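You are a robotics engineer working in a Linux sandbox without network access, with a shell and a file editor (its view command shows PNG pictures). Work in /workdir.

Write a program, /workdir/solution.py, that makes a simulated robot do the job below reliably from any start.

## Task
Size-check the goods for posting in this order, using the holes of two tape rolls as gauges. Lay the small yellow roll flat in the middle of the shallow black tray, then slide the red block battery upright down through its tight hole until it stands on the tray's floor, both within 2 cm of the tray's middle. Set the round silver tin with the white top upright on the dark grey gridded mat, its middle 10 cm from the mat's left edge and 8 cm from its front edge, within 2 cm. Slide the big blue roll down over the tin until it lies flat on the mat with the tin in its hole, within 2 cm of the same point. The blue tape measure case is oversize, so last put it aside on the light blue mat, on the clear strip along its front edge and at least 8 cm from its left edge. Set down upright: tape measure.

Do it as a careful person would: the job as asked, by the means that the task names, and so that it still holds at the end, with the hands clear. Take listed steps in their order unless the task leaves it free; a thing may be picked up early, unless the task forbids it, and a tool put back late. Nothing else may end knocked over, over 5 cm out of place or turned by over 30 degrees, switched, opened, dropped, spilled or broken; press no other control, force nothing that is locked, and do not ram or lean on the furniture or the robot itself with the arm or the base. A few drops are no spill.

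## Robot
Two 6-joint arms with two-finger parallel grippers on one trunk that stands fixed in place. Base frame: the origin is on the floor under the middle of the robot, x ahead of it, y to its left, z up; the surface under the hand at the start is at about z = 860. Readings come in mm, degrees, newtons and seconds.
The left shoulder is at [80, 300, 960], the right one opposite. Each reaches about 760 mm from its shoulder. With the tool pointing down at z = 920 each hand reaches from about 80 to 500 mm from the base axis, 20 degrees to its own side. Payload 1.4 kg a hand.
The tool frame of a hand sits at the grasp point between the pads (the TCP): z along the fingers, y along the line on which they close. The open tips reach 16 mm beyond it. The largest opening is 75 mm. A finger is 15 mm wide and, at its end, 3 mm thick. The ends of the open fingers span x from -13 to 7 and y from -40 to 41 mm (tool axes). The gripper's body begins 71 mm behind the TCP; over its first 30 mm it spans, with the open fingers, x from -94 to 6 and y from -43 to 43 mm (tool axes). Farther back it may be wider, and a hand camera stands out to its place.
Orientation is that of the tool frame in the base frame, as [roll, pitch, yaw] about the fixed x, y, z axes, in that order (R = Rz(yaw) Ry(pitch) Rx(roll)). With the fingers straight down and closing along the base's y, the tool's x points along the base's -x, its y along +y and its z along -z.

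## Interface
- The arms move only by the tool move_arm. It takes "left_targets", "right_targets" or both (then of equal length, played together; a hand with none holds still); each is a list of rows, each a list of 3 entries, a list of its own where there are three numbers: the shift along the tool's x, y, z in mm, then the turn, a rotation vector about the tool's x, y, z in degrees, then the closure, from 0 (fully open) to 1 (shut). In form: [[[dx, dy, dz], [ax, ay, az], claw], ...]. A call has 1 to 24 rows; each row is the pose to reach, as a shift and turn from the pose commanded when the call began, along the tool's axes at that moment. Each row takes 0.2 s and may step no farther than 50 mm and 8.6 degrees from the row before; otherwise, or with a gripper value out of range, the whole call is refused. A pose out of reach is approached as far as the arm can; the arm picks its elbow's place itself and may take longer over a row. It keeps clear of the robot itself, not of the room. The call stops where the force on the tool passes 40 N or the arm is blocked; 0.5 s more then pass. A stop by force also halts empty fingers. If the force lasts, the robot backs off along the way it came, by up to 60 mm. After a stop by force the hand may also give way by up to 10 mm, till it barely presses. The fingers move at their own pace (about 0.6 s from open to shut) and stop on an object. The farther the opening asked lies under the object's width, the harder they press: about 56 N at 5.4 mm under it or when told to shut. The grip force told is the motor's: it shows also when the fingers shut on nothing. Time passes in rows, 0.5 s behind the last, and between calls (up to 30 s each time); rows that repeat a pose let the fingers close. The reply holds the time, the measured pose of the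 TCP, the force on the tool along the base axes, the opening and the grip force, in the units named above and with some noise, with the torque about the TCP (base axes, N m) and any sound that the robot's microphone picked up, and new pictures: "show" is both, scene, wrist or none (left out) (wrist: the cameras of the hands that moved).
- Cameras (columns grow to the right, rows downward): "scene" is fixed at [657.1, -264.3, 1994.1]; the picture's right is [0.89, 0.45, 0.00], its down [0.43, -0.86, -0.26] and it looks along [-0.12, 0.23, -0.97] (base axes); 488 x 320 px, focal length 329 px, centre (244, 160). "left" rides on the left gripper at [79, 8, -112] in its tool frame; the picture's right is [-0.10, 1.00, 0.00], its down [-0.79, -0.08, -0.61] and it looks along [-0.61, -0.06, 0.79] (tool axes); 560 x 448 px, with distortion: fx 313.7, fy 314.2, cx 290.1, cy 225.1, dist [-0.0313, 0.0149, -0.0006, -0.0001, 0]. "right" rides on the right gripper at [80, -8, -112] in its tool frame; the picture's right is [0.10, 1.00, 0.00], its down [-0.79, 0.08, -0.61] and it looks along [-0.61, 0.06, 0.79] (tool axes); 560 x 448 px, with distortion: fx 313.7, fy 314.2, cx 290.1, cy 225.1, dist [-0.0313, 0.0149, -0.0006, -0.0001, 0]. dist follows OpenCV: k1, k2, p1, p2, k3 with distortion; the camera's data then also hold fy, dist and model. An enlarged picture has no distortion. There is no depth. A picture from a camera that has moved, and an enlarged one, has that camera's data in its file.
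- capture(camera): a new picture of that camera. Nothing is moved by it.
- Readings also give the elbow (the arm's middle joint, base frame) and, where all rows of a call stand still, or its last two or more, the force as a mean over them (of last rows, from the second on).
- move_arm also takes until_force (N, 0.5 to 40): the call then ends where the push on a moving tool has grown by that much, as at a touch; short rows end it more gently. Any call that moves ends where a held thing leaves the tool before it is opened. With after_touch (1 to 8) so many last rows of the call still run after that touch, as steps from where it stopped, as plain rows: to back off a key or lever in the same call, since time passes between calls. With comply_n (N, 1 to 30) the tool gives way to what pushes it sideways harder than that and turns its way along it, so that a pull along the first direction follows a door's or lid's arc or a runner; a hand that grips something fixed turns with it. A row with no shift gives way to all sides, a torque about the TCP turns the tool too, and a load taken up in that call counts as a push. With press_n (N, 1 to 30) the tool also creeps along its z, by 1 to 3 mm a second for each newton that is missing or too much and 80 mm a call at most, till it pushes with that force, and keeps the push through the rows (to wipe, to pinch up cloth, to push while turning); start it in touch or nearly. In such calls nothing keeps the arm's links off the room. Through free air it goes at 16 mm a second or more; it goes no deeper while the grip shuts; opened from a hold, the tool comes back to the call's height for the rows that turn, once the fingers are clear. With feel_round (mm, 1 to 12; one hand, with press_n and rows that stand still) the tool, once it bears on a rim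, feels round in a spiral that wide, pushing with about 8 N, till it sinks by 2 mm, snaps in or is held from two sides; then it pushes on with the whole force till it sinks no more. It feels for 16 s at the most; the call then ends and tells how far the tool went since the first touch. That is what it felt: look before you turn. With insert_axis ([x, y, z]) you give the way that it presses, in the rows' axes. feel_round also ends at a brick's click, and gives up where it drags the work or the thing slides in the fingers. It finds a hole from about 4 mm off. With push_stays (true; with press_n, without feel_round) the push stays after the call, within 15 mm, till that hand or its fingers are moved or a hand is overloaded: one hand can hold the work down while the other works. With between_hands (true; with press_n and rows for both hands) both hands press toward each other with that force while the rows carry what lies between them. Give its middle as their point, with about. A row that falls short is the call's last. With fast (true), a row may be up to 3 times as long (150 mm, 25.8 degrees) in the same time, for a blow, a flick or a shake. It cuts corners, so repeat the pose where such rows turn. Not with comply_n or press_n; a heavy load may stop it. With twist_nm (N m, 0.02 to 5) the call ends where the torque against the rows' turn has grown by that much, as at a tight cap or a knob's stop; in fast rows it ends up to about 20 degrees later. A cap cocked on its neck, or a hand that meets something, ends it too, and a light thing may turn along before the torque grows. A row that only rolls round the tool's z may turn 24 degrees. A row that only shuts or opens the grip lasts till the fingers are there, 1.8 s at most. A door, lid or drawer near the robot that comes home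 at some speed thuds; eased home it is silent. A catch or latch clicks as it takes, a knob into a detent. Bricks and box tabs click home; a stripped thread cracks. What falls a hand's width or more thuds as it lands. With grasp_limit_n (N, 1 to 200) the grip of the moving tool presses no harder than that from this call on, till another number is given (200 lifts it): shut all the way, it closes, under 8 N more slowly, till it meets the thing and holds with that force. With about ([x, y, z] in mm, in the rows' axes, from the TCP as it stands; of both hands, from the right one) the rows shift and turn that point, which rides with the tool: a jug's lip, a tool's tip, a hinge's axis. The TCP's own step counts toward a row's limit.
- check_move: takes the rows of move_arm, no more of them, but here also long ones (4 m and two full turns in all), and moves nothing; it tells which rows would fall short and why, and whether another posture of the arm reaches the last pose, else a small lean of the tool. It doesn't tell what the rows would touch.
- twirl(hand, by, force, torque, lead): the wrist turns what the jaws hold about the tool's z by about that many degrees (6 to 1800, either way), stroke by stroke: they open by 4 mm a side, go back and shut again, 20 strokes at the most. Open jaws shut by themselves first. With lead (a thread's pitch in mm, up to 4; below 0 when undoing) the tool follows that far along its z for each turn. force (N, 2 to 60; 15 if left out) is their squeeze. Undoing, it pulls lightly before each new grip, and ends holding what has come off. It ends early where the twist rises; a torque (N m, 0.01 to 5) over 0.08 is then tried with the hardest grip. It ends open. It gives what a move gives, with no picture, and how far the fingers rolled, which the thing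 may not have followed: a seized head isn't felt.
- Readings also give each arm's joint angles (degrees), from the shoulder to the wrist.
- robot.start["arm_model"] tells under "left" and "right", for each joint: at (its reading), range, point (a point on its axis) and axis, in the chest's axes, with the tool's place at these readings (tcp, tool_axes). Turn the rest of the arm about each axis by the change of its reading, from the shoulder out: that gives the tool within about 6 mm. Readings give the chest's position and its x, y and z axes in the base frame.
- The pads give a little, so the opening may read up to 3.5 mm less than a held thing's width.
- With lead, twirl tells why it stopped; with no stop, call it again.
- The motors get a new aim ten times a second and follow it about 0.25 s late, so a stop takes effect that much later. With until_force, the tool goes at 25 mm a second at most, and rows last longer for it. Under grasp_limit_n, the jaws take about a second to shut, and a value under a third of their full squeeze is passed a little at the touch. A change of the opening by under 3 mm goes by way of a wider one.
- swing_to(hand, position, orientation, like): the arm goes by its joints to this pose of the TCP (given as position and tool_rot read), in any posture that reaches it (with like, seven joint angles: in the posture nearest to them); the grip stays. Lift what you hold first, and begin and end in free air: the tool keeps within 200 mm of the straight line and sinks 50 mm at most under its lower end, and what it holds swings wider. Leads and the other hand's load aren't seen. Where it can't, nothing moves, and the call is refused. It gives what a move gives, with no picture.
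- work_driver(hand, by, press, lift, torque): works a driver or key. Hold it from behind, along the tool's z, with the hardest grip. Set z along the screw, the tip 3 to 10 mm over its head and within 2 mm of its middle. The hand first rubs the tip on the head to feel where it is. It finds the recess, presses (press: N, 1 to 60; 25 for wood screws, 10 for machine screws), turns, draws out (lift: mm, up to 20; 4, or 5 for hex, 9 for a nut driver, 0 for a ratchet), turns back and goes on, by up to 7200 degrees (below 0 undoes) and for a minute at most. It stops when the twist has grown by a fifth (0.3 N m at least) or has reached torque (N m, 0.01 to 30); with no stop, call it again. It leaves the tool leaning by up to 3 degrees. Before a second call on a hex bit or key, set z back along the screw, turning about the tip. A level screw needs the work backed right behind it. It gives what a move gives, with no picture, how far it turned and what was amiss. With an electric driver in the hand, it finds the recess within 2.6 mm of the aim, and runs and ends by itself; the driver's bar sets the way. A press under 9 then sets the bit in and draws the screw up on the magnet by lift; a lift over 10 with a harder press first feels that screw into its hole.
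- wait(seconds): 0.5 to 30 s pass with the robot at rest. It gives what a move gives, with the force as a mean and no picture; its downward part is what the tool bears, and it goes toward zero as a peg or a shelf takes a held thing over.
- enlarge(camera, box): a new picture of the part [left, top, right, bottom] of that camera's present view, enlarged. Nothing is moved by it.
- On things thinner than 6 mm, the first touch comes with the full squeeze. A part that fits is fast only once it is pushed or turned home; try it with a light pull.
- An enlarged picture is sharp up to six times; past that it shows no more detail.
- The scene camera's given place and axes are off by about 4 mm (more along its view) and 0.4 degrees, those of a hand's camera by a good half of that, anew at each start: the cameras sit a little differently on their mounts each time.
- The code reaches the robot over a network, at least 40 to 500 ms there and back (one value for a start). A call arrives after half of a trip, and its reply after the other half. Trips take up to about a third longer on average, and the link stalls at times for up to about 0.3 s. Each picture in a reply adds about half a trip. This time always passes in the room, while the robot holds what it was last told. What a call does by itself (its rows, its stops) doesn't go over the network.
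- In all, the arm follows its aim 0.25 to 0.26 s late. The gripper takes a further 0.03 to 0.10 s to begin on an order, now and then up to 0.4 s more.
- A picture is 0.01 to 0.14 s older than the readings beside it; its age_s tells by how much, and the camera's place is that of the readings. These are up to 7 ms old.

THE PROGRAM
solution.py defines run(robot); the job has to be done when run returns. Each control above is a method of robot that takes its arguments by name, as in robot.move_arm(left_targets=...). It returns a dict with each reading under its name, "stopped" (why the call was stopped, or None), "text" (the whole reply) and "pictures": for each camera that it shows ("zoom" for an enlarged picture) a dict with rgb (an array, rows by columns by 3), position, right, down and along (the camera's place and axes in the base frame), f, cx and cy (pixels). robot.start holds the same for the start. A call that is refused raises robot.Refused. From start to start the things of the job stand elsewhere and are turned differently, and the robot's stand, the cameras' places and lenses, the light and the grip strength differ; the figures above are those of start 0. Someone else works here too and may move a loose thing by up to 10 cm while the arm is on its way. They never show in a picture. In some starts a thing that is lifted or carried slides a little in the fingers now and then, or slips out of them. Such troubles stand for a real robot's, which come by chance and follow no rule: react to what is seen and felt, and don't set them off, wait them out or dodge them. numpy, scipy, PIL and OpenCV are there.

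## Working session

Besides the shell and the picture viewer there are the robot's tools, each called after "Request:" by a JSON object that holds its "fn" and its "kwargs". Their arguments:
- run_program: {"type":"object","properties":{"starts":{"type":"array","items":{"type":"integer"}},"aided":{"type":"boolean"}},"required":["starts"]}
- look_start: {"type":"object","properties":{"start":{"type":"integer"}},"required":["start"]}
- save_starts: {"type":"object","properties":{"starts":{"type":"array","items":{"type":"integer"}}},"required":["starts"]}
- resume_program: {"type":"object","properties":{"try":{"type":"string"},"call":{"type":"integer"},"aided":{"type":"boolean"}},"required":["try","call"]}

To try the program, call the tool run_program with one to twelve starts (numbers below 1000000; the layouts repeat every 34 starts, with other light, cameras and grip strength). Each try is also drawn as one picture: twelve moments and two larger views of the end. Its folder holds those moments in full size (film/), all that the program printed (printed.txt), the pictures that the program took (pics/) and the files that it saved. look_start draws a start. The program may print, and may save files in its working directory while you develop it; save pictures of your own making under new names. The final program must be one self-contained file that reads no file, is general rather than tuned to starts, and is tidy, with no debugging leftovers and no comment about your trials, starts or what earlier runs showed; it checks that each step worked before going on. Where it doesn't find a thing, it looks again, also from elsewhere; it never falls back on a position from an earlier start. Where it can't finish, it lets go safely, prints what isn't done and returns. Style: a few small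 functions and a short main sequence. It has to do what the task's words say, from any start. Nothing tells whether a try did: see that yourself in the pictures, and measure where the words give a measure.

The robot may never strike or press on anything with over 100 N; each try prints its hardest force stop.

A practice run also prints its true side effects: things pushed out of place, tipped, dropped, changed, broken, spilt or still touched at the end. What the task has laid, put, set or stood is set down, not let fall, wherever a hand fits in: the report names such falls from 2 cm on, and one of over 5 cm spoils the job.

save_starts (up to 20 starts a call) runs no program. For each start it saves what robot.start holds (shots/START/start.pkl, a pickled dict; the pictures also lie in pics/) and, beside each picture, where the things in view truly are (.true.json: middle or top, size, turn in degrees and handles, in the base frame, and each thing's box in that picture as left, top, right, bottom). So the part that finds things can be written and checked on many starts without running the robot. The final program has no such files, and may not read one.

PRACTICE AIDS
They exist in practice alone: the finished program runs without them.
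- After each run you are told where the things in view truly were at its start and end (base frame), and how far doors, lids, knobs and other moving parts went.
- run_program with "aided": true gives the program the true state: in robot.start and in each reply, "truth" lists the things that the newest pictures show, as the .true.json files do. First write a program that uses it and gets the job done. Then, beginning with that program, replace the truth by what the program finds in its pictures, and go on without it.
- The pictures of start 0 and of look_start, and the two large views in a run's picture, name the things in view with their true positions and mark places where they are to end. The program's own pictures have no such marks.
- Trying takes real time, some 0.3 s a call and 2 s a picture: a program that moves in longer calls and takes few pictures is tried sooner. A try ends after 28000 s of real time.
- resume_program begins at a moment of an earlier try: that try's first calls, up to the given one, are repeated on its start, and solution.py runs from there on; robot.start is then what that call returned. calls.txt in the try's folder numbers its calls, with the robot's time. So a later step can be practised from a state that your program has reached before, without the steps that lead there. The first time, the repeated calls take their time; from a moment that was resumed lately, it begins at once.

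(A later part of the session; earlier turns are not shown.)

```bash
cd /workdir && sed -n 420,790p solution.py
```

```text
    def fill_in(self, camera, part):
        """Adds the clutter that a hand's picture shows in a part of the top view."""
        pixels = camera.project(np.dstack([self.ground[..., :2], self.levels]))
        self.note_clutter(sample(camera.rgb, pixels), part & (sample(camera.free, pixels) > 0.99))
        self.strike_off([])

    def strike_off(self, things):
        """Takes things out of the first view's clutter, and maps the distances to what is left of it."""
        for thing in things:
            self.flat &= ~self.view.covered(thing.points(), 5)
            self.clutter &= ~self.view.covered(thing.points(), 12)
        clutter, on_blue = grown(grown(self.clutter, -1), 1), self.levels == BLUE_MAT
        self.distances = [(ndimage.distance_transform_edt(~(clutter & part)), top)
                          for part, top in ((on_blue, BLUE_MAT + 55), (~on_blue, BENCH + 20))]

    def cell(self, points):
        """The top view's row and column under each point."""
        rows = np.clip(FAR - points[..., 0], 0, FAR - NEAR - 1).astype(int)
        return rows, np.clip(LEFT - points[..., 1], 0, LEFT - RIGHT - 1).astype(int)

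    def level_at(self, p):
        tray = self.tray
        if tray.p is not None and (np.abs((p - tray.p) @ tray.R)[:2] < tray.size[:2] / 2).all():
            return TRAY_FLOOR
        return self.levels[self.cell(p)]

    def room(self, points, ignored):
        """The least distance from some points to the clutter and to all things that are not ignored."""
        cells = self.cell(points)
        return min([np.maximum(distance[cells], points[:, 2] - top).min() for distance, top in self.distances]
                   + [thing.distance(points).min() for thing in self.things if thing not in ignored and thing.p is not None])

    def survey(self, things, box=WORK_AREA):
        """Looks for things with the scene camera; a thing that is out of its view counts as last seen."""
        view = top_view(self.robot, box)
        view.rgb *= self.gain
        view.free &= ~self.hidden
        view.backdrop = self.unchanged(view, (self.levels == GREY_MAT) | self.clutter)
        for thing in reversed(things):
            if find(view, thing, self, within=300):
                continue
            thing.seen = thing.seen and (self.hidden_round(thing.p, thing.radius).any()
                                         or any(thing.overlaps(other) for other in things if other is not thing))
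        return view

    def confirm(self, thing, camera=None, within=8):
        """The place at which a hand's picture, or else the scene camera, shows a thing that should not have moved.

        The same doubt is raised only once, as a survey has settled it by the next time.
        """
        probe, (x, y, _) = copy.copy(thing), thing.p
        if camera is None:
            self.survey([probe], (x - 40, x + 40, y - 40, y + 40))
        if camera and not find(camera, probe, self, within=130) or apart(probe.p, thing.p) > within:
            doubt = np.append(thing.p, probe.p)
            if all(np.abs(doubt - old).max() > 5 for old in self.doubts):
                self.doubts.append(doubt)
                raise Trouble(f"the {thing.name} does not seem to be where it was")
            return thing.p
        return probe.p


# ---------------------------------------------------------------- where a hand's camera truly is

def texture(rgb, mask):
    """The fine pattern of a picture, free of its lighting."""
    grey, mask = np.log(rgb.mean(-1) + 12), mask.astype(np.float32)
    fine, coarse = (cv2.GaussianBlur(grey * mask, (0, 0), s) / (cv2.GaussianBlur(mask, (0, 0), s) + 1e-4) for s in (1.3, 6))
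    detail = (fine - coarse) * mask
    return detail / (np.abs(detail) + 0.04)


def expected_picture(camera, bench):
    """The flat parts of the bench as this camera should see them: colours, mask and 3-D points."""
    rays = camera.rays(camera.pixels())
    points = camera.on_level(rays, bench.levels[bench.cell(camera.on_level(rays, GREY_MAT))][..., None])
    pixels = bench.view.project(points)
    flat = (sample(bench.flat, pixels) > 0.99) & (rays[..., 2] < -0.17 * np.linalg.norm(rays, axis=-1))
    return sample(bench.view.rgb, pixels), flat, points


def match_patches(camera, bench, reach, stride, half=18):
    """Bench points, and the pixels at which the picture shows their surroundings."""
    expected, flat, points = expected_picture(camera, bench)
    wanted, seen = texture(expected, flat), np.pad(texture(camera.rgb, camera.free), reach)
    usable = cv2.blur((flat & camera.free).astype(np.float32), (2 * half + 1,) * 2) > 0.8
    pairs = []
    for v in range(half, flat.shape[0] - half, stride):
        for u in range(half, flat.shape[1] - half, stride):
            if not usable[v, u]:
                continue
            window = seen[v - half:v + half + 1 + 2 * reach, u - half:u + half + 1 + 2 * reach]
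            c = cv2.matchTemplate(window, wanted[v - half:v + half + 1, u - half:u + half + 1], cv2.TM_CCOEFF_NORMED)
            _, top, _, (a, b) = cv2.minMaxLoc(c)
            if top > 0.5 and 0 < min(a, b) and max(a, b) < 2 * reach:
                du, dv = ((hi - lo) / 2 / (2 * top - hi - lo + 1e-6) for lo, hi in (c[b, a - 1:a + 2:2], c[b - 1:b + 2:2, a]))
                pairs.append([*points[v, u], u + a + du - reach, v + b + dv - reach])
    return np.reshape(pairs, (-1, 5))


def locate(camera, bench, spread, reach):
    """The camera moved to where its picture fits the bench, or None."""
    random = np.random.default_rng(0)
    prior = np.diag(1 / np.repeat(spread, 3) ** 2)
    x = np.zeros(6)

    def moved(x):
        return camera.placed(camera.p + x[:3], turn(x[3:]) @ camera.R)

    for reach, stride in ((reach, 20), (8, 14), (4, 14)):
        pairs = match_patches(moved(x), bench, reach, stride)
        if len(pairs) < 12:
            return None

        def misses(x):
            return moved(x).project(pairs[:, :3]) - pairs[:, 3:]

        miss = misses(x)
        J = np.dstack([misses(x + e) - miss for e in np.eye(6) / 10]) * 10
        trios = [random.choice(len(pairs), 3, replace=False) for _ in range(300)]
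        guesses = [np.linalg.solve(np.einsum("nai,naj", J[i], J[i]) + prior, -np.einsum("nai,na", J[i], miss[i]) - prior @ x)
                   for i in trios]
        x = x + max(guesses, key=lambda g: np.exp(-((miss + J @ g) ** 2).sum(1) / 12).sum() - (x + g) @ prior @ (x + g) / 4)
        for soft in (3, 3, 2, 2, 1, 1, 1):
            miss = misses(x)
            weighted = J / (1 + (miss ** 2).sum(1) / soft ** 2)[:, None, None] ** 2
            x = x - np.linalg.solve(np.einsum("nai,naj", weighted, J) + prior, np.einsum("nai,na", weighted, miss) + prior @ x)
    agreeing = (np.linalg.norm(misses(x), axis=1) < 1.5).sum()
    return moved(x) if agreeing >= max(20, 0.35 * len(pairs)) else None


# ---------------------------------------------------------------- the arms

class Arm:
    """An arm's joints. Its tool's true pose lies off the read one by a shift and a twist."""

    JOINTS = [0, 1, 3, 4, 5, 6]
    PLAY = np.array([0.2, 0.66, 0.45, 0.38, 0.28, 0.22])
    LEAD = np.array([1.0, 3.0, 2.0, 1.5, 1.5, 2.0])

    def __init__(self, robot, side):
        model, chest = robot.start["arm_model"][side], np.array(robot.start["chest position"])
        self.robot, self.side = robot, side
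        self.zero, limits, self.axes, pivots = (np.array(model[key])[self.JOINTS] for key in ("at", "range", "axis", "point"))
        self.low, self.high = limits[:, 0] + [3, 3, 22, 3, 10, 3], limits[:, 1] - [3, 3, 3, 2, 10, 3]
        self.pivots, self.tcp = chest + pivots, chest + model["tcp"]
        self.tool = Rotation.from_matrix(np.transpose(model["tool_axes"])).as_matrix()
        self.shift, self.twist = np.zeros(3), np.eye(3)
        self.note(robot.start)
        self.sent, self.slack, self.claw = self.q, np.zeros(6), 0.0

    def note(self, reply):
        self.width = reply[f"{self.side}_width"]
        self.read = (np.array(reply[f"{self.side}_position"]),
                     Rotation.from_euler("xyz", reply[f"{self.side}_tool_rot"], degrees=True).as_matrix())
        self.q = self.solve(*self.read, np.array(reply[f"{self.side}_joint angles"])[self.JOINTS], leeway=12)[0]

    def pose(self):
        return self.read[0] + self.shift, self.read[1] @ self.twist

    def forward(self, q):
        """The tool's read pose at these joint angles, and its Jacobian."""
        R, t, pivots, axes = np.eye(3), np.zeros(3), [], []
        for pivot, axis, angle in zip(self.pivots, self.axes, q - self.zero):
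            pivots.append(R @ pivot + t)
            axes.append(R @ axis)
            R = R @ turn(axis * angle)
            t = pivots[-1] - R @ pivot
        p = R @ self.tcp + t
        return p, R @ self.tool, np.hstack([np.cross(axes, p - pivots), 50 * np.array(axes)]).T

    def solve(self, p, R, q, leeway=0):
        """The joint angles nearest to a read pose, and by how much they miss it; out of reach, the tool leans."""
        for _ in range(25):
            at, axes, J = self.forward(q)
            miss = np.append(p - at, 50 * np.radians(turn_of(R @ axes.T)))
            bounds = np.radians([np.clip(self.low - leeway - q, -25, 24), np.clip(self.high + leeway - q, -24, 25)])
            step = np.degrees(lsq_linear(np.vstack([J, 4 * np.eye(6)]), np.pad(miss, (0, 6)), bounds, "bvls").x)
            q = q + step
            if np.abs(step).max() < 0.01:
                break
        return q, np.linalg.norm(miss)

    def joints_for(self, p, R, q):
        return self.solve(p - self.shift, R @ self.twist.T, q)

    def send(self, commands, **options):
        """Plays commanded joint angles as rows."""
        p0, R0, _ = self.forward(self.sent)
        rows = [[((p - p0) @ R0).tolist(), turn_of(R0.T @ R).tolist(), self.claw] for p, R, _ in map(self.forward, commands)]
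        try:
            reply = self.robot.move_arm(**{f"{self.side}_targets": rows}, **options)
        except self.robot.Refused as refusal:
            raise Trouble(f"a move of the {self.side} arm was refused: {refusal}")
        self.note(reply)
        self.sent = commands[-1]
        if reply["stopped"]:
            self.sent, self.slack = self.q, np.zeros(6)
            raise Trouble(f"the {self.side} arm was stopped: {reply['stopped']}")
        return reply

    def sag(self):
        return np.clip(self.sent - self.q - self.slack, -4, 4)

    def follow(self, poses):
        """Moves through true poses, leading each joint by its sag and by its play in the way that it turns."""
        q, sag, commands = self.q, self.sag(), [self.sent]
        for pose in poses:
            last, q = q, self.joints_for(*pose, q)[0]
            self.slack = np.clip(self.slack + self.LEAD * (q - last), -self.PLAY, self.PLAY)
            (p0, R0, _), (p1, R1, _) = self.forward(commands[-1]), self.forward(q + sag + self.slack)
            rows = max(np.linalg.norm(p1 - p0) / 40, np.linalg.norm(turn_of(R0.T @ R1)) / 7)
            commands += list(np.linspace(commands[-1], q + sag + self.slack, int(rows) + 2)[1:])
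        commands += commands[-1:] * (len(commands) > 3)
        for i in range(1, len(commands), 24):
            self.send(commands[i:i + 24])
        self.slack = np.clip(self.slack + q - self.q, -self.PLAY, self.PLAY)

    def arc(self, start, end, step=24, bulge=0):
        """Poses between two poses, swinging round the shoulder and bulging away from it on the way."""
        def polar(p, R):
            way = bearing(p - self.pivots[0])
            heading, tilt = angles_of(R)
            lean = turn_of(aim(heading, tilt).T @ R)
            return np.array([apart(p, self.pivots[0]), way, p[2], wrap(heading - way), tilt, *lean])

        a, b = polar(*start), polar(*end)
        length = np.linalg.norm(end[0] - start[0]) + 2 * abs(bulge)
        path = np.linspace(a, b, int(max(length / step, np.abs(b - a)[[1, 3, 4]].max() / min(4.5, step / 3))) + 2)
        path[:, 0] += bulge * np.sin(np.linspace(0, np.pi, len(path)))
        return [(turn(way * UP)[:, 0] * radius + [*self.pivots[0][:2], z], aim(way + heading, tilt) @ turn(lean))
                for radius, way, z, heading, tilt, *lean in path[1:]]

    def move(self, p, R, step=24):
        self.follow(self.arc(self.pose(), (p, R), step))

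    def is_over(self, p, R, within):
        at, axes = self.pose()
        return apart(at, p) < within and np.linalg.norm(turn_of(axes.T @ R)) < max(1.2, within / 2)

    def settle(self, p, R, within):
        """Corrects the pose till it is so near to the wanted one."""
        stuck = 0
        for _ in range(6):
            before = self.pose()[0]
            if self.is_over(p, R, within) and abs(before[2] - p[2]) < within + 1:
                return
            self.move(p, R, 10)
            miss, went = (np.linalg.norm(self.pose()[0] - at) for at in (p, before))
            stuck = stuck + 1 if miss > max(8, 3 * went) else 0
            if stuck == 2:
                raise Trouble(f"the {self.side} hand is held up")

    def lower(self, p, R, within):
        """Goes down in short steps, so near over a pose, till the load bears; returns the height over that pose."""
        sag, heights = self.sag(), [1e3] * 5 + [self.pose()[0][2] - p[2]]
        while heights[-1] > -15 and len(heights) < 50 and np.ptp(heights[-3 if heights[-1] < 2 else -6:]) > 2.5:
            at, axes = self.pose() if self.is_over(p, R, within) else (p, R)
            self.follow([(np.append(at[:2], p[2] + heights[-1] - 3), axes)])
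            heights.append(self.pose()[0][2] - p[2])
        self.slack = np.zeros(6)
        self.send(np.linspace(self.sent, self.q + sag, 4)[1:])
        return heights[-1]

    def rise(self, by):
        p, R = self.pose()
        self.move(p + by * UP, R, 10)

    def jaws(self, opening):
        self.claw = float(np.clip(1 - opening / 75, 0, 1))
        self.send([self.sent] * 4)


class Hand(Arm):
    """An arm with its camera and its load. A hold is the pose of a thing in the tool frame."""

    def __init__(self, robot, side):
        super().__init__(robot, side)
        self.bench = self.load = self.hold = None
        self.fixed, self.gain = False, np.ones(3, np.float32)
        self.mount = self.mount_error(Camera(robot.start["pictures"][side]))

    def mount_error(self, camera):
        """How far the camera sits from its given place, in the tool frame, going by where it sees the fingertips."""
        (p, R), errors = self.read, []
        for side in (1, -1):
            tip = p + R @ [5.2, side * (self.width / 2 + 1.9), 16]
            u, v = camera.project(tip).astype(int) - 22
            window = camera.rgb[v:v + 45, u:u + 45, 0]
            rows, columns = np.nonzero(window < (np.median(window[:8]) + window.min()) / 2 + 1)
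            ray = camera.rays(np.array([u + columns[rows < rows.min() + 4].mean(), v + rows.min() - 0.5]))
            errors.append((tip - camera.p - ray * ((tip - camera.p) @ ray) / (ray @ ray)) @ R)
        return np.mean(errors, axis=0) * (np.abs(errors).max() < 7)

    def mounted(self, shot):
        """A picture of the hand's camera at the tool's true pose, with the fingers masked."""
        camera, (p, R) = Camera(shot), self.pose()
        to_true = R @ self.read[1].T
        camera = camera.placed(p + to_true @ (camera.p - self.read[0]) + R @ self.mount, to_true @ camera.R)
        for side in (1, -1):
            camera.free &= ~camera.covered(finger_points(self.width, side) @ R.T + p, camera.f[0] / 35)
        camera.free[max(0, int(camera.centre[1] + camera.f[1] / 3)):] = False
        return camera

    def look(self):
        """A picture from the hand. Matching it to the bench tells the tool's true pose."""
        shot = self.send([self.sent] * 2, show="wrist")["pictures"][self.side]
        camera, (p, R) = self.mounted(shot), self.pose()
        if self.load:
            camera.free &= ~camera.covered(self.load_points(p, R), 12)
        fix = self.fixed and locate(camera, self.bench, (4, 1.5), 26) or locate(camera, self.bench, (10, 3), 48)
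        if fix:
            change = fix.R @ camera.R.T
            self.shift = fix.p + change @ (p - camera.p) - self.read[0]
            self.twist = turn(turn_of(self.read[1].T @ change @ R))
            camera, self.fixed = fix, True
        expected, flat, _ = expected_picture(camera, self.bench)
        flat &= camera.free
        if flat.sum() > 500:
            self.gain = np.median(expected[flat] / (camera.rgb[flat] + 1), axis=0)
        camera = self.mounted(shot)
        camera.rgb *= self.gain
        return camera

    def load_points(self, p, R):
        return (self.load.body @ self.hold[1].T + self.hold[0]) @ R.T + p

    def unload(self):
        """Notes that the load has left the hand here."""
        if self.load:
            p, R = self.pose()
            foot = p + R @ self.hold[0]
            self.load.p = np.append(foot[:2], self.bench.level_at(foot))
            self.load.R, self.load = turn(bearing((R @ self.hold[1])[:, 0]) * UP), None

    def room(self, p, R):
        """The least distance between the hand or its load, should that slide down, and anything on the bench."""
        points = hand_points(self.width) @ R.T + p
        if self.load:
            return self.bench.room(np.vstack([points, self.load_points(p - self.load.slide * UP, R)]), [self.load.upright])
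        return self.bench.room(points, [])

    def travel(self, p, R):
        """Goes to a pose by the lowest and straightest way that clears everything."""
        start, step, wide = self.pose(), *((12, 8) if self.load else (24, 24))
        ends = [(start[0], max(self.room(*start) - 1, 4)), (p, self.room(p, R) - 2)]

        def is_clear(at, axes):
            return self.room(at, axes) > min([wide] + [margin for end, margin in ends if apart(at, end) < 45])

        bulges = (0, -40, 40, -80, 80, -120) if self.load else (0,)
        ways = [(z, bulge) for z in np.arange(min(start[0][2], p[2]), 1060, 4) for bulge in bulges]
        for z, bulge in sorted(ways, key=lambda way: way[0] + abs(way[1]) / 5):
            a, b = (np.append(at[:2], max(z, at[2])) for at in (start[0], p))
            path = self.arc((a, start[1]), (b, R), 12, bulge)
            if all(is_clear(*pose) for pose in path):
                if not bulge or all(at[0] > 370 and self.strain(at, axes) < 30 for at, axes in path[1:-4:3]):
                    break
        if a[2] > start[0][2]:
            self.settle(a, start[1], 4)
        down = self.arc((b, R), (p, R), step) if b[2] > p[2] else []
        self.follow(self.arc(self.pose(), (b, R), step, bulge) + down)

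    def park(self):
        """Swings the arm out to its side, clear of the scene camera's view."""
        sign = 1 if self.side == "left" else -1
        if self.pose()[0][0] > 250:
            (self.travel if self.bench else self.move)(np.array([400, sign * 300, 1000]), aim(0, 10))
            self.move(np.array([150, sign * 600, 1000]), aim(sign * 72, 10), 32)
```

```bash
cd /workdir && sed -n 790,1160p solution.py
```

```text
    def strain(self, p, R):
        """How awkward a pose is for the arm; infinite out of reach."""
        straight = np.array([bearing(p - self.pivots[0]), 50, 70, 30, 90, 0])
        q, miss = self.joints_for(p, R, straight)
        tight = np.maximum(np.maximum(self.low + [10, 10, 36, 10, 25, 10] - q, q - self.high + [10, 10, 10, 6, 25, 10]), 0)
        return np.inf if miss > 12 else tight ** 2 @ [0.2, 0.2, 0.1, 0.2, 0.2, 0.2] + 0.05 * abs(q[5]) + 30 * miss


# ---------------------------------------------------------------- choosing a grip

def tool_pose(hold, foot, heading):
    """The tool's pose that has a held thing standing upright at a place."""
    level = hold[1].T
    R = turn((heading - angles_of(level)[0]) * UP) @ level
    return foot - R @ hold[0], R


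def planned_holds(thing, tilts=range(10, 61, 5)):
    """Holds with level jaws: across the thing, or on either wall of a roll that is too wide for them."""
    sides = np.array([1, -1]) * (thing.radius - thing.wall / 2) if thing.by_wall else [0]
    return [(8 * UP - np.array([0, side, thing.grip]) @ aim(0, tilt), aim(0, tilt).T)
            for tilt in tilts if tilt < 60 or thing.grip > 30 for side in sides]


def best_spot(hand, thing, hold, spots, placing):
    """Of several (cost, foot, heading), the one that is easiest to reach with room to spare: cost and tool pose."""
    best = (np.inf, None, None)
    widths = [thing.opening(placing)] if placing else np.linspace(thing.opening(placing), min(thing.size[1], thing.wall), 4)
    points, load = np.vstack([hand_points(width) for width in widths]), thing.body @ hold[1].T + hold[0]
    for cost, foot, heading in sorted(spots, key=lambda spot: spot[0]):
        p, R = tool_pose(hold, foot, heading)
        room = hand.bench.room(points @ R.T + p, [thing.upright, placing and thing.mate])
        if placing:
            room = min(room, 3 * hand.bench.room(load @ R.T + p, [thing.upright, thing.mate]) + 6)
        cost += max(15 - room, 0) ** 2
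        if room > 2 and cost < best[0]:
            cost += max(hand.strain(p, R), hand.strain(p + (33 if thing.mate else 20) * UP, R))
            best = min(best, (cost, p, R), key=lambda choice: choice[0])
    return best


def any_heading(hand, foot):
    way = bearing(foot - hand.pivots[0])
    return [(abs(off) / 10, foot, way + off) for off in range(-105, 106, 15)]


def free_spots(hand, thing):
    """Places on the bare bench near a thing's last one."""
    feet = [np.array([x, thing.p[1] + y, BENCH]) for x in range(410, 571, 40) for y in range(-120, 121, 40)]
    return [(apart(foot, thing.p) / 5, foot, bearing(foot - hand.pivots[0]))
            for foot in feet if hand.bench.level_at(foot + [thing.size[0] / 2, 0, 0]) == BENCH]


def plan_grip(hands, thing, spots):
    """The hand, hold and heading that suit both the thing's place and one of the spots, or None."""
    plans = []
    for hand in hands:
        starts = any_heading(hand, thing.p)
        if not thing.is_round:
            starts = [(0, thing.p, bearing(thing.R[:, 0]) + off) for off in range(0, 360, thing.symmetry)]
        for hold in planned_holds(thing):
            cost, _, R = best_spot(hand, thing, hold, starts, placing=False)
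            if cost < np.inf:
                heading, tilt = angles_of(R)
                cost += best_spot(hand, thing, hold, spots(hand), placing=True)[0] + 0.02 * (tilt - 20) ** 2
                plans.append((cost, hand, hold, heading))
    cost, *plan = min(plans, key=lambda plan: plan[0], default=[np.inf])
    return plan if cost < np.inf else None


# ---------------------------------------------------------------- picking up and setting down

def pick_up(hand, thing, hold, heading):
    hand.jaws(thing.opening(placing=False))
    above = (thing.size[2] - thing.grip + 20) * UP
    p, R = tool_pose(hold, thing.p, heading)
    hand.travel(p + above + 20 * UP - 10 * turn(heading * UP)[:, 0], aim(heading, min(angles_of(R)[1], 35)))
    hand.bench.confirm(thing, hand.look())
    hand.settle(p + above, R, 3)
    hand.bench.confirm(thing, hand.look(), within=12)
    hand.settle(p + above - 4 * UP, R, 2)
    hand.settle(p, R, 2)
    hand.jaws(0)
    if not thing.fills(hand.width):
        raise Trouble(f"the {thing.name} was missed")
    hand.load, hand.hold, thing.seen = thing, hold, False
    camera = hand.look()
    p, R = hand.pose()
    foot, quarters = (thing.p - p) @ R, round((bearing(thing.R[:, 0]) - heading) / 90)
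    hand.hold = np.array([foot[0], hold[0][1], foot[2]]), aim(0, angles_of(R)[1]).T @ turn(90 * quarters * UP)
    if thing.mate:
        check_hold(hand, camera, thing.p[2])
    hand.settle(p + 20 * UP, R, 4)


def check_hold(hand, camera, level=None):
    """Measures how the load sits in the fingers: how far it has slid down, or where it bears on a known level."""
    thing, (p, R) = hand.load, hand.pose()
    foot, axes = p + R @ hand.hold[0], R @ hand.hold[1]
    spread = [1.5, 0.7, 5, 1, 3, 0] if thing.by_wall else [0.2, 0.5, 5, 0, 0, 0]
    if level is not None:
        foot, spread[:3] = camera.on_level(foot - camera.p, level), (4, 2, 0)
    if not thing.by_wall:
        camera.free &= ~camera.covered(hand.load_points(p, R)[thing.body[:, 2] > 0], 12)
    image, ahead = colours(camera.rgb)[thing.colour], turn(angles_of(R)[0] * UP)
    fits = [fit_outline(camera, image, thing.face, foot - slide * UP, axes, spread, axes=ahead)
            for slide in ((0, 8, 16) if level is None else (0,))]
    foot, axes, score = fits[0] if fits[0][2] > 0.85 else max(fits, key=lambda fit: fit[2])
    if score > 0.7:
        hand.hold = (foot - p) @ R, R.T @ axes


def let_go(hand):
    thing, (p, R) = hand.load, hand.pose()
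    hand.unload()
    hand.jaws(max(thing.opening(placing=True), hand.width + 8))
    hand.move(p + (thing.size[2] - thing.grip + 35) * UP, R, 8)


def line_up(hand, heading, gap, within, nudge):
    """Looks at the load and its mate and brings the load over it; returns the tool's pose with the load home."""
    thing, mate, camera = hand.load, hand.load.mate, hand.look()
    check_hold(hand, camera)
    if not thing.by_wall:
        camera.free &= ~camera.covered(hand.load_points(*hand.pose()), 4)
        mate.p = hand.bench.confirm(mate, camera)
    finger_room = -3 * np.sign(hand.hold[0][1]) * thing.by_wall
    p, R = tool_pose(hand.hold, mate.p + turn(heading * UP) @ [nudge, finger_room, 0], heading)
    hand.settle(p + (mate.size[2] + gap) * UP, R, within)
    return p, R


def fit_on_mate(hand, heading):
    """Slides the battery into its roll, or the roll over its tin; after a touch of the rim it lifts and looks again."""
    thing, mate = hand.load, hand.load.mate
    for attempt, nudge in enumerate((0, 0, 0, 3, -3)):
        for gap, within in ((9, 3), (7, 2.5)) if thing.by_wall else ((6, 1.5), (3.5, 0.8)):
            p, R = line_up(hand, heading, gap, within, nudge)
        height = hand.lower(p, R, within)
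        if height < 7:
            return
        if attempt and not thing.by_wall:
            check_hold(hand, hand.look(), mate.p[2] + mate.size[2])
        hand.settle(hand.pose()[0] + (12 if height > mate.size[2] - 4 else 28) * UP, R, 4)
    raise Trouble(f"the {thing.name} does not go down")


def stand(hand, p, R):
    """Lowers the load onto a flat place. If it has slid and bears too soon to get there, it is lifted a little first."""
    for _ in range(3):
        hand.look()
        height = hand.lower(p, R, 4)
        if apart(hand.pose()[0], p) < 6:
            return
        hand.settle(p + (height + 15) * UP, R, 4)
    raise Trouble(f"the {hand.load.name} does not get to its place")


def set_down(hand, spots, guide=None):
    """Carries the load to the best of some spots, which may lie in or round a guide, and lets go once it bears."""
    thing = hand.load
    _, p, R = best_spot(hand, thing, hand.hold, spots, placing=True)
    if p is None:
        raise Trouble(f"the place of the {thing.name} is out of reach")
    hand.travel(p + (guide.size[2] + thing.slide + 11 if guide else 18) * UP, R)
    if guide and guide is not hand.bench.yellow:
        hand.bench.confirm(guide)
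    if guide and thing.mate:
        fit_on_mate(hand, angles_of(R)[0])
        guide.seen = False
    else:
        stand(hand, p, R)
    let_go(hand)


def clear_hand(hand):
    """Empties and parks a hand after a trouble. A load goes onto the bare bench, or else down where it is."""
    for attempt in range(5):
        try:
            hand.send([hand.sent] * 4)
            if hand.load and hand.width > 8 and attempt < 3:
                set_down(hand, free_spots(hand, hand.load))
            elif hand.load and hand.width > 8:
                hand.lower(hand.pose()[0] - 80 * UP, hand.pose()[1], 6)
                let_go(hand)
            else:
                hand.unload()
                if hand.width > 8:
                    hand.jaws(hand.width + 15)
                hand.rise(45)
            return hand.park()
        except Trouble as trouble:
            print(trouble)


# ---------------------------------------------------------------- lost and toppled things

def picture_of(hands, place):
    """A picture of a place on the bench from the nearer hand."""
    hand = min(hands, key=lambda hand: apart(hand.pivots[0], place))
    way, reach = bearing(place - hand.pivots[0]), np.clip(apart(place, hand.pivots[0]) - 130, 320, 460)
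    hand.jaws(75)
    hand.travel(np.append(hand.pivots[0][:2], 990) + reach * turn(way * UP)[:, 0], aim(way, 20))
    camera = hand.look()
    hand.park()
    return camera


def search(hands, things):
    """Looks for lost things with the hands' cameras: where they last were, then all along the bench."""
    bench = hands[0].bench
    places = [thing.p for thing in things if thing.p is not None and not thing.seen]
    for place in places + [np.array([500, y, BENCH]) for y in (-450, -100, 100, 450)]:
        if not all(thing.seen for thing in things):
            camera = picture_of(hands, place)
            bench.strike_off([thing for thing in bench.things if not thing.seen and find(camera, thing, bench)])


def glint(view, battery, x):
    """How bright the brightest spot is at an end of the lying battery; its terminals outshine its foot."""
    end = (battery.body * [0.15, 0.5, 0.8] + [x, 0, 2]) @ battery.R.T + battery.p
    return np.sort(view.rgb.min(-1)[view.covered(end)])[-8:].mean()


def toppled(hands, thing):
    """The form in which a thing lies on a side, if that fits the scene camera's and a hand's picture best."""
    bench, forms = hands[0].bench, [copy.copy(thing), *thing.lying]
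    for form in forms:
        form.p = thing.p
    view = bench.survey(forms)
    camera = picture_of(hands, max(forms, key=lambda form: form.score).p)

    def agreement(form):
        probe = copy.copy(form)
        find(camera, probe, bench, within=130)
        return form.score + probe.score - apart(form.p, probe.p) / 20

    form = max(forms, key=agreement)
    if thing is bench.battery and glint(view, form, 23) > glint(view, form, -23):
        form.R = turn(180 * UP) @ form.R
    return form if form in thing.lying and form.score > 0.5 else None


def stand_up(hands, lying):
    """Takes a toppled thing from its top end and swings it upright, or else turns it for that; tells whether it could."""
    hold, facing = planned_holds(lying, [50])[0], bearing(lying.R[:, 0])

    def spots(hand):
        return [(cost, foot, way + off) for cost, foot, way in free_spots(hand, lying) for off in range(-90, 91, 45)]

    def effort(hand, foot=lying.p, heading=facing):
        return best_spot(hand, lying, hold, [(0, foot, heading)], placing=False)[0]

    hand = min(hands, key=effort)
    if effort(hand) < 250:
        pick_up(hand, lying, hold, facing)
        hand.rise(25)
        (foot, axes), (shift, twist) = hand.hold, lying.tipped
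        hand.load, hand.hold = lying.upright, (foot + axes @ shift, axes @ twist)
        set_down(hand, spots(hand))
    elif plan := plan_grip(hands, lying, spots):
        hand, _, heading = plan
        pick_up(hand, lying, *plan[1:])
        set_down(hand, [(cost + effort(hand, foot, way + facing - heading), foot, way) for cost, foot, way in spots(hand)])
    else:
        return False
    hand.park()
    return True


# ---------------------------------------------------------------- the job

class Step:
    """A thing to be put on one of some spots, and the test of its being there."""

    def __init__(self, thing, spots, is_there, guide=None):
        self.thing, self.spots, self.is_there, self.guide, self.tries = thing, spots, is_there, guide, 9
        self.needs, self.upset = [thing, guide] if guide else [thing], False

    def done(self):
        return not self.upset and all(thing.seen for thing in self.needs) and self.is_there(self.thing.p)

    def attempt(self, hands):
        """Moves the thing once: to its place, or first onto the bare bench if it lies askew or no grip suits both places.

        A roll with no room for the jaws round it is taken by its wall next time.
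        """
        ways = [(self.spots, self.guide), (lambda hand: free_spots(hand, self.thing), None)]
        for spots, guide in ways[1:] if self.guide and self.thing.overlaps(self.guide) else ways:
            plan = plan_grip(hands, self.thing, spots)
            if plan:
                pick_up(plan[0], self.thing, *plan[1:])
                set_down(plan[0], spots(plan[0]), guide)
                return plan[0].park()
        if self.thing.wall == np.inf or self.thing.by_wall:
            self.tries = 0
        else:
            self.thing.by_wall = True


def job_steps(bench):
    tray, yellow, battery, tin, blue, case = bench.things
    corner, _, back, across = bench.grey_mat
    point = corner + 100 * across + 80 * back
    left, right, back, across = bench.blue_mat
    strip = [(2 * off + (70 - margin) / 5, right - margin * across + (27 + off / 12) * back, bearing(-across) - off)
             for off in range(0, 41, 5) for margin in (39, 45, 55, 70)]

    def in_tray(p):
        return apart(p, tray.p) < (17 if battery.seen and apart(p, battery.p) < 8 else 12)

    def on_strip(p):
        return 14 < (p - right) @ back < 46 and (p - left) @ across > 115 and (right - p) @ across > 25

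    return [Step(yellow, lambda hand: any_heading(hand, np.append(tray.p[:2], TRAY_FLOOR)), in_tray, tray),
            Step(battery, lambda hand: any_heading(hand, yellow.p), lambda p: apart(p, yellow.p) < 8, yellow),
            Step(tin, lambda hand: any_heading(hand, point), lambda p: apart(p, point) < 11),
            Step(blue, lambda hand: any_heading(hand, tin.p), lambda p: apart(p, tin.p) < 11 and apart(p, point) < 16, tin),
            Step(case, lambda hand: strip, on_strip)]


def work_on(step, hands):
    """Stands an upset thing up, or finds what a step needs and has a go at it; then looks at the whole bench again."""
    step.tries -= 1
    try:
        if step.upset and (lying := toppled(hands, step.thing)):
            if not stand_up(hands, lying):
                step.tries = 0
        else:
            step.upset = False
            search(hands, step.needs)
            if not all(thing.seen for thing in step.needs):
                step.tries -= 3
            elif not step.done():
                step.attempt(hands)
    except Trouble as trouble:
        print(trouble)
        step.upset = bool(step.thing.lying) and step.thing.p is not None
        for hand in hands:
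            if hand.pose()[0][0] > 250:
                clear_hand(hand)
    hands[0].bench.survey(hands[0].bench.things)


def map_bench(robot, hands):
    """Parks the hands and maps the bench; a hand looks at the tape measure's place if the scene camera cannot."""
    for _ in range(3):
        try:
            for hand in hands:
                hand.park()
            hands[0].bench = hands[1].bench = bench = Bench(robot)
            unseen = bench.hidden_round(bench.blue_mat[1], 150)
            if unseen.any():
                bench.fill_in(picture_of(hands, bench.blue_mat[1]), unseen)
            return bench
        except Trouble as trouble:
            print(trouble)


def run(robot):
    hands = [Hand(robot, "left"), Hand(robot, "right")]
    bench = map_bench(robot, hands)
    if bench is None:
        return print("nothing is done: the bench could not be mapped")
    steps = job_steps(bench)
    while open_steps := [step for step in steps if step.tries > 0 and not step.done()]:
        work_on(open_steps[0], hands)
    undone = [step.thing.name for step in steps if not step.done()]
    print("not in place: " + ", ".join(undone) if undone else "all things are in place")
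```

```bash
cd /workdir && cp solution.py final_v2.py && md5sum solution.py
```

```text
368d21e05346fcc476c116d79598ef31  solution.py
```

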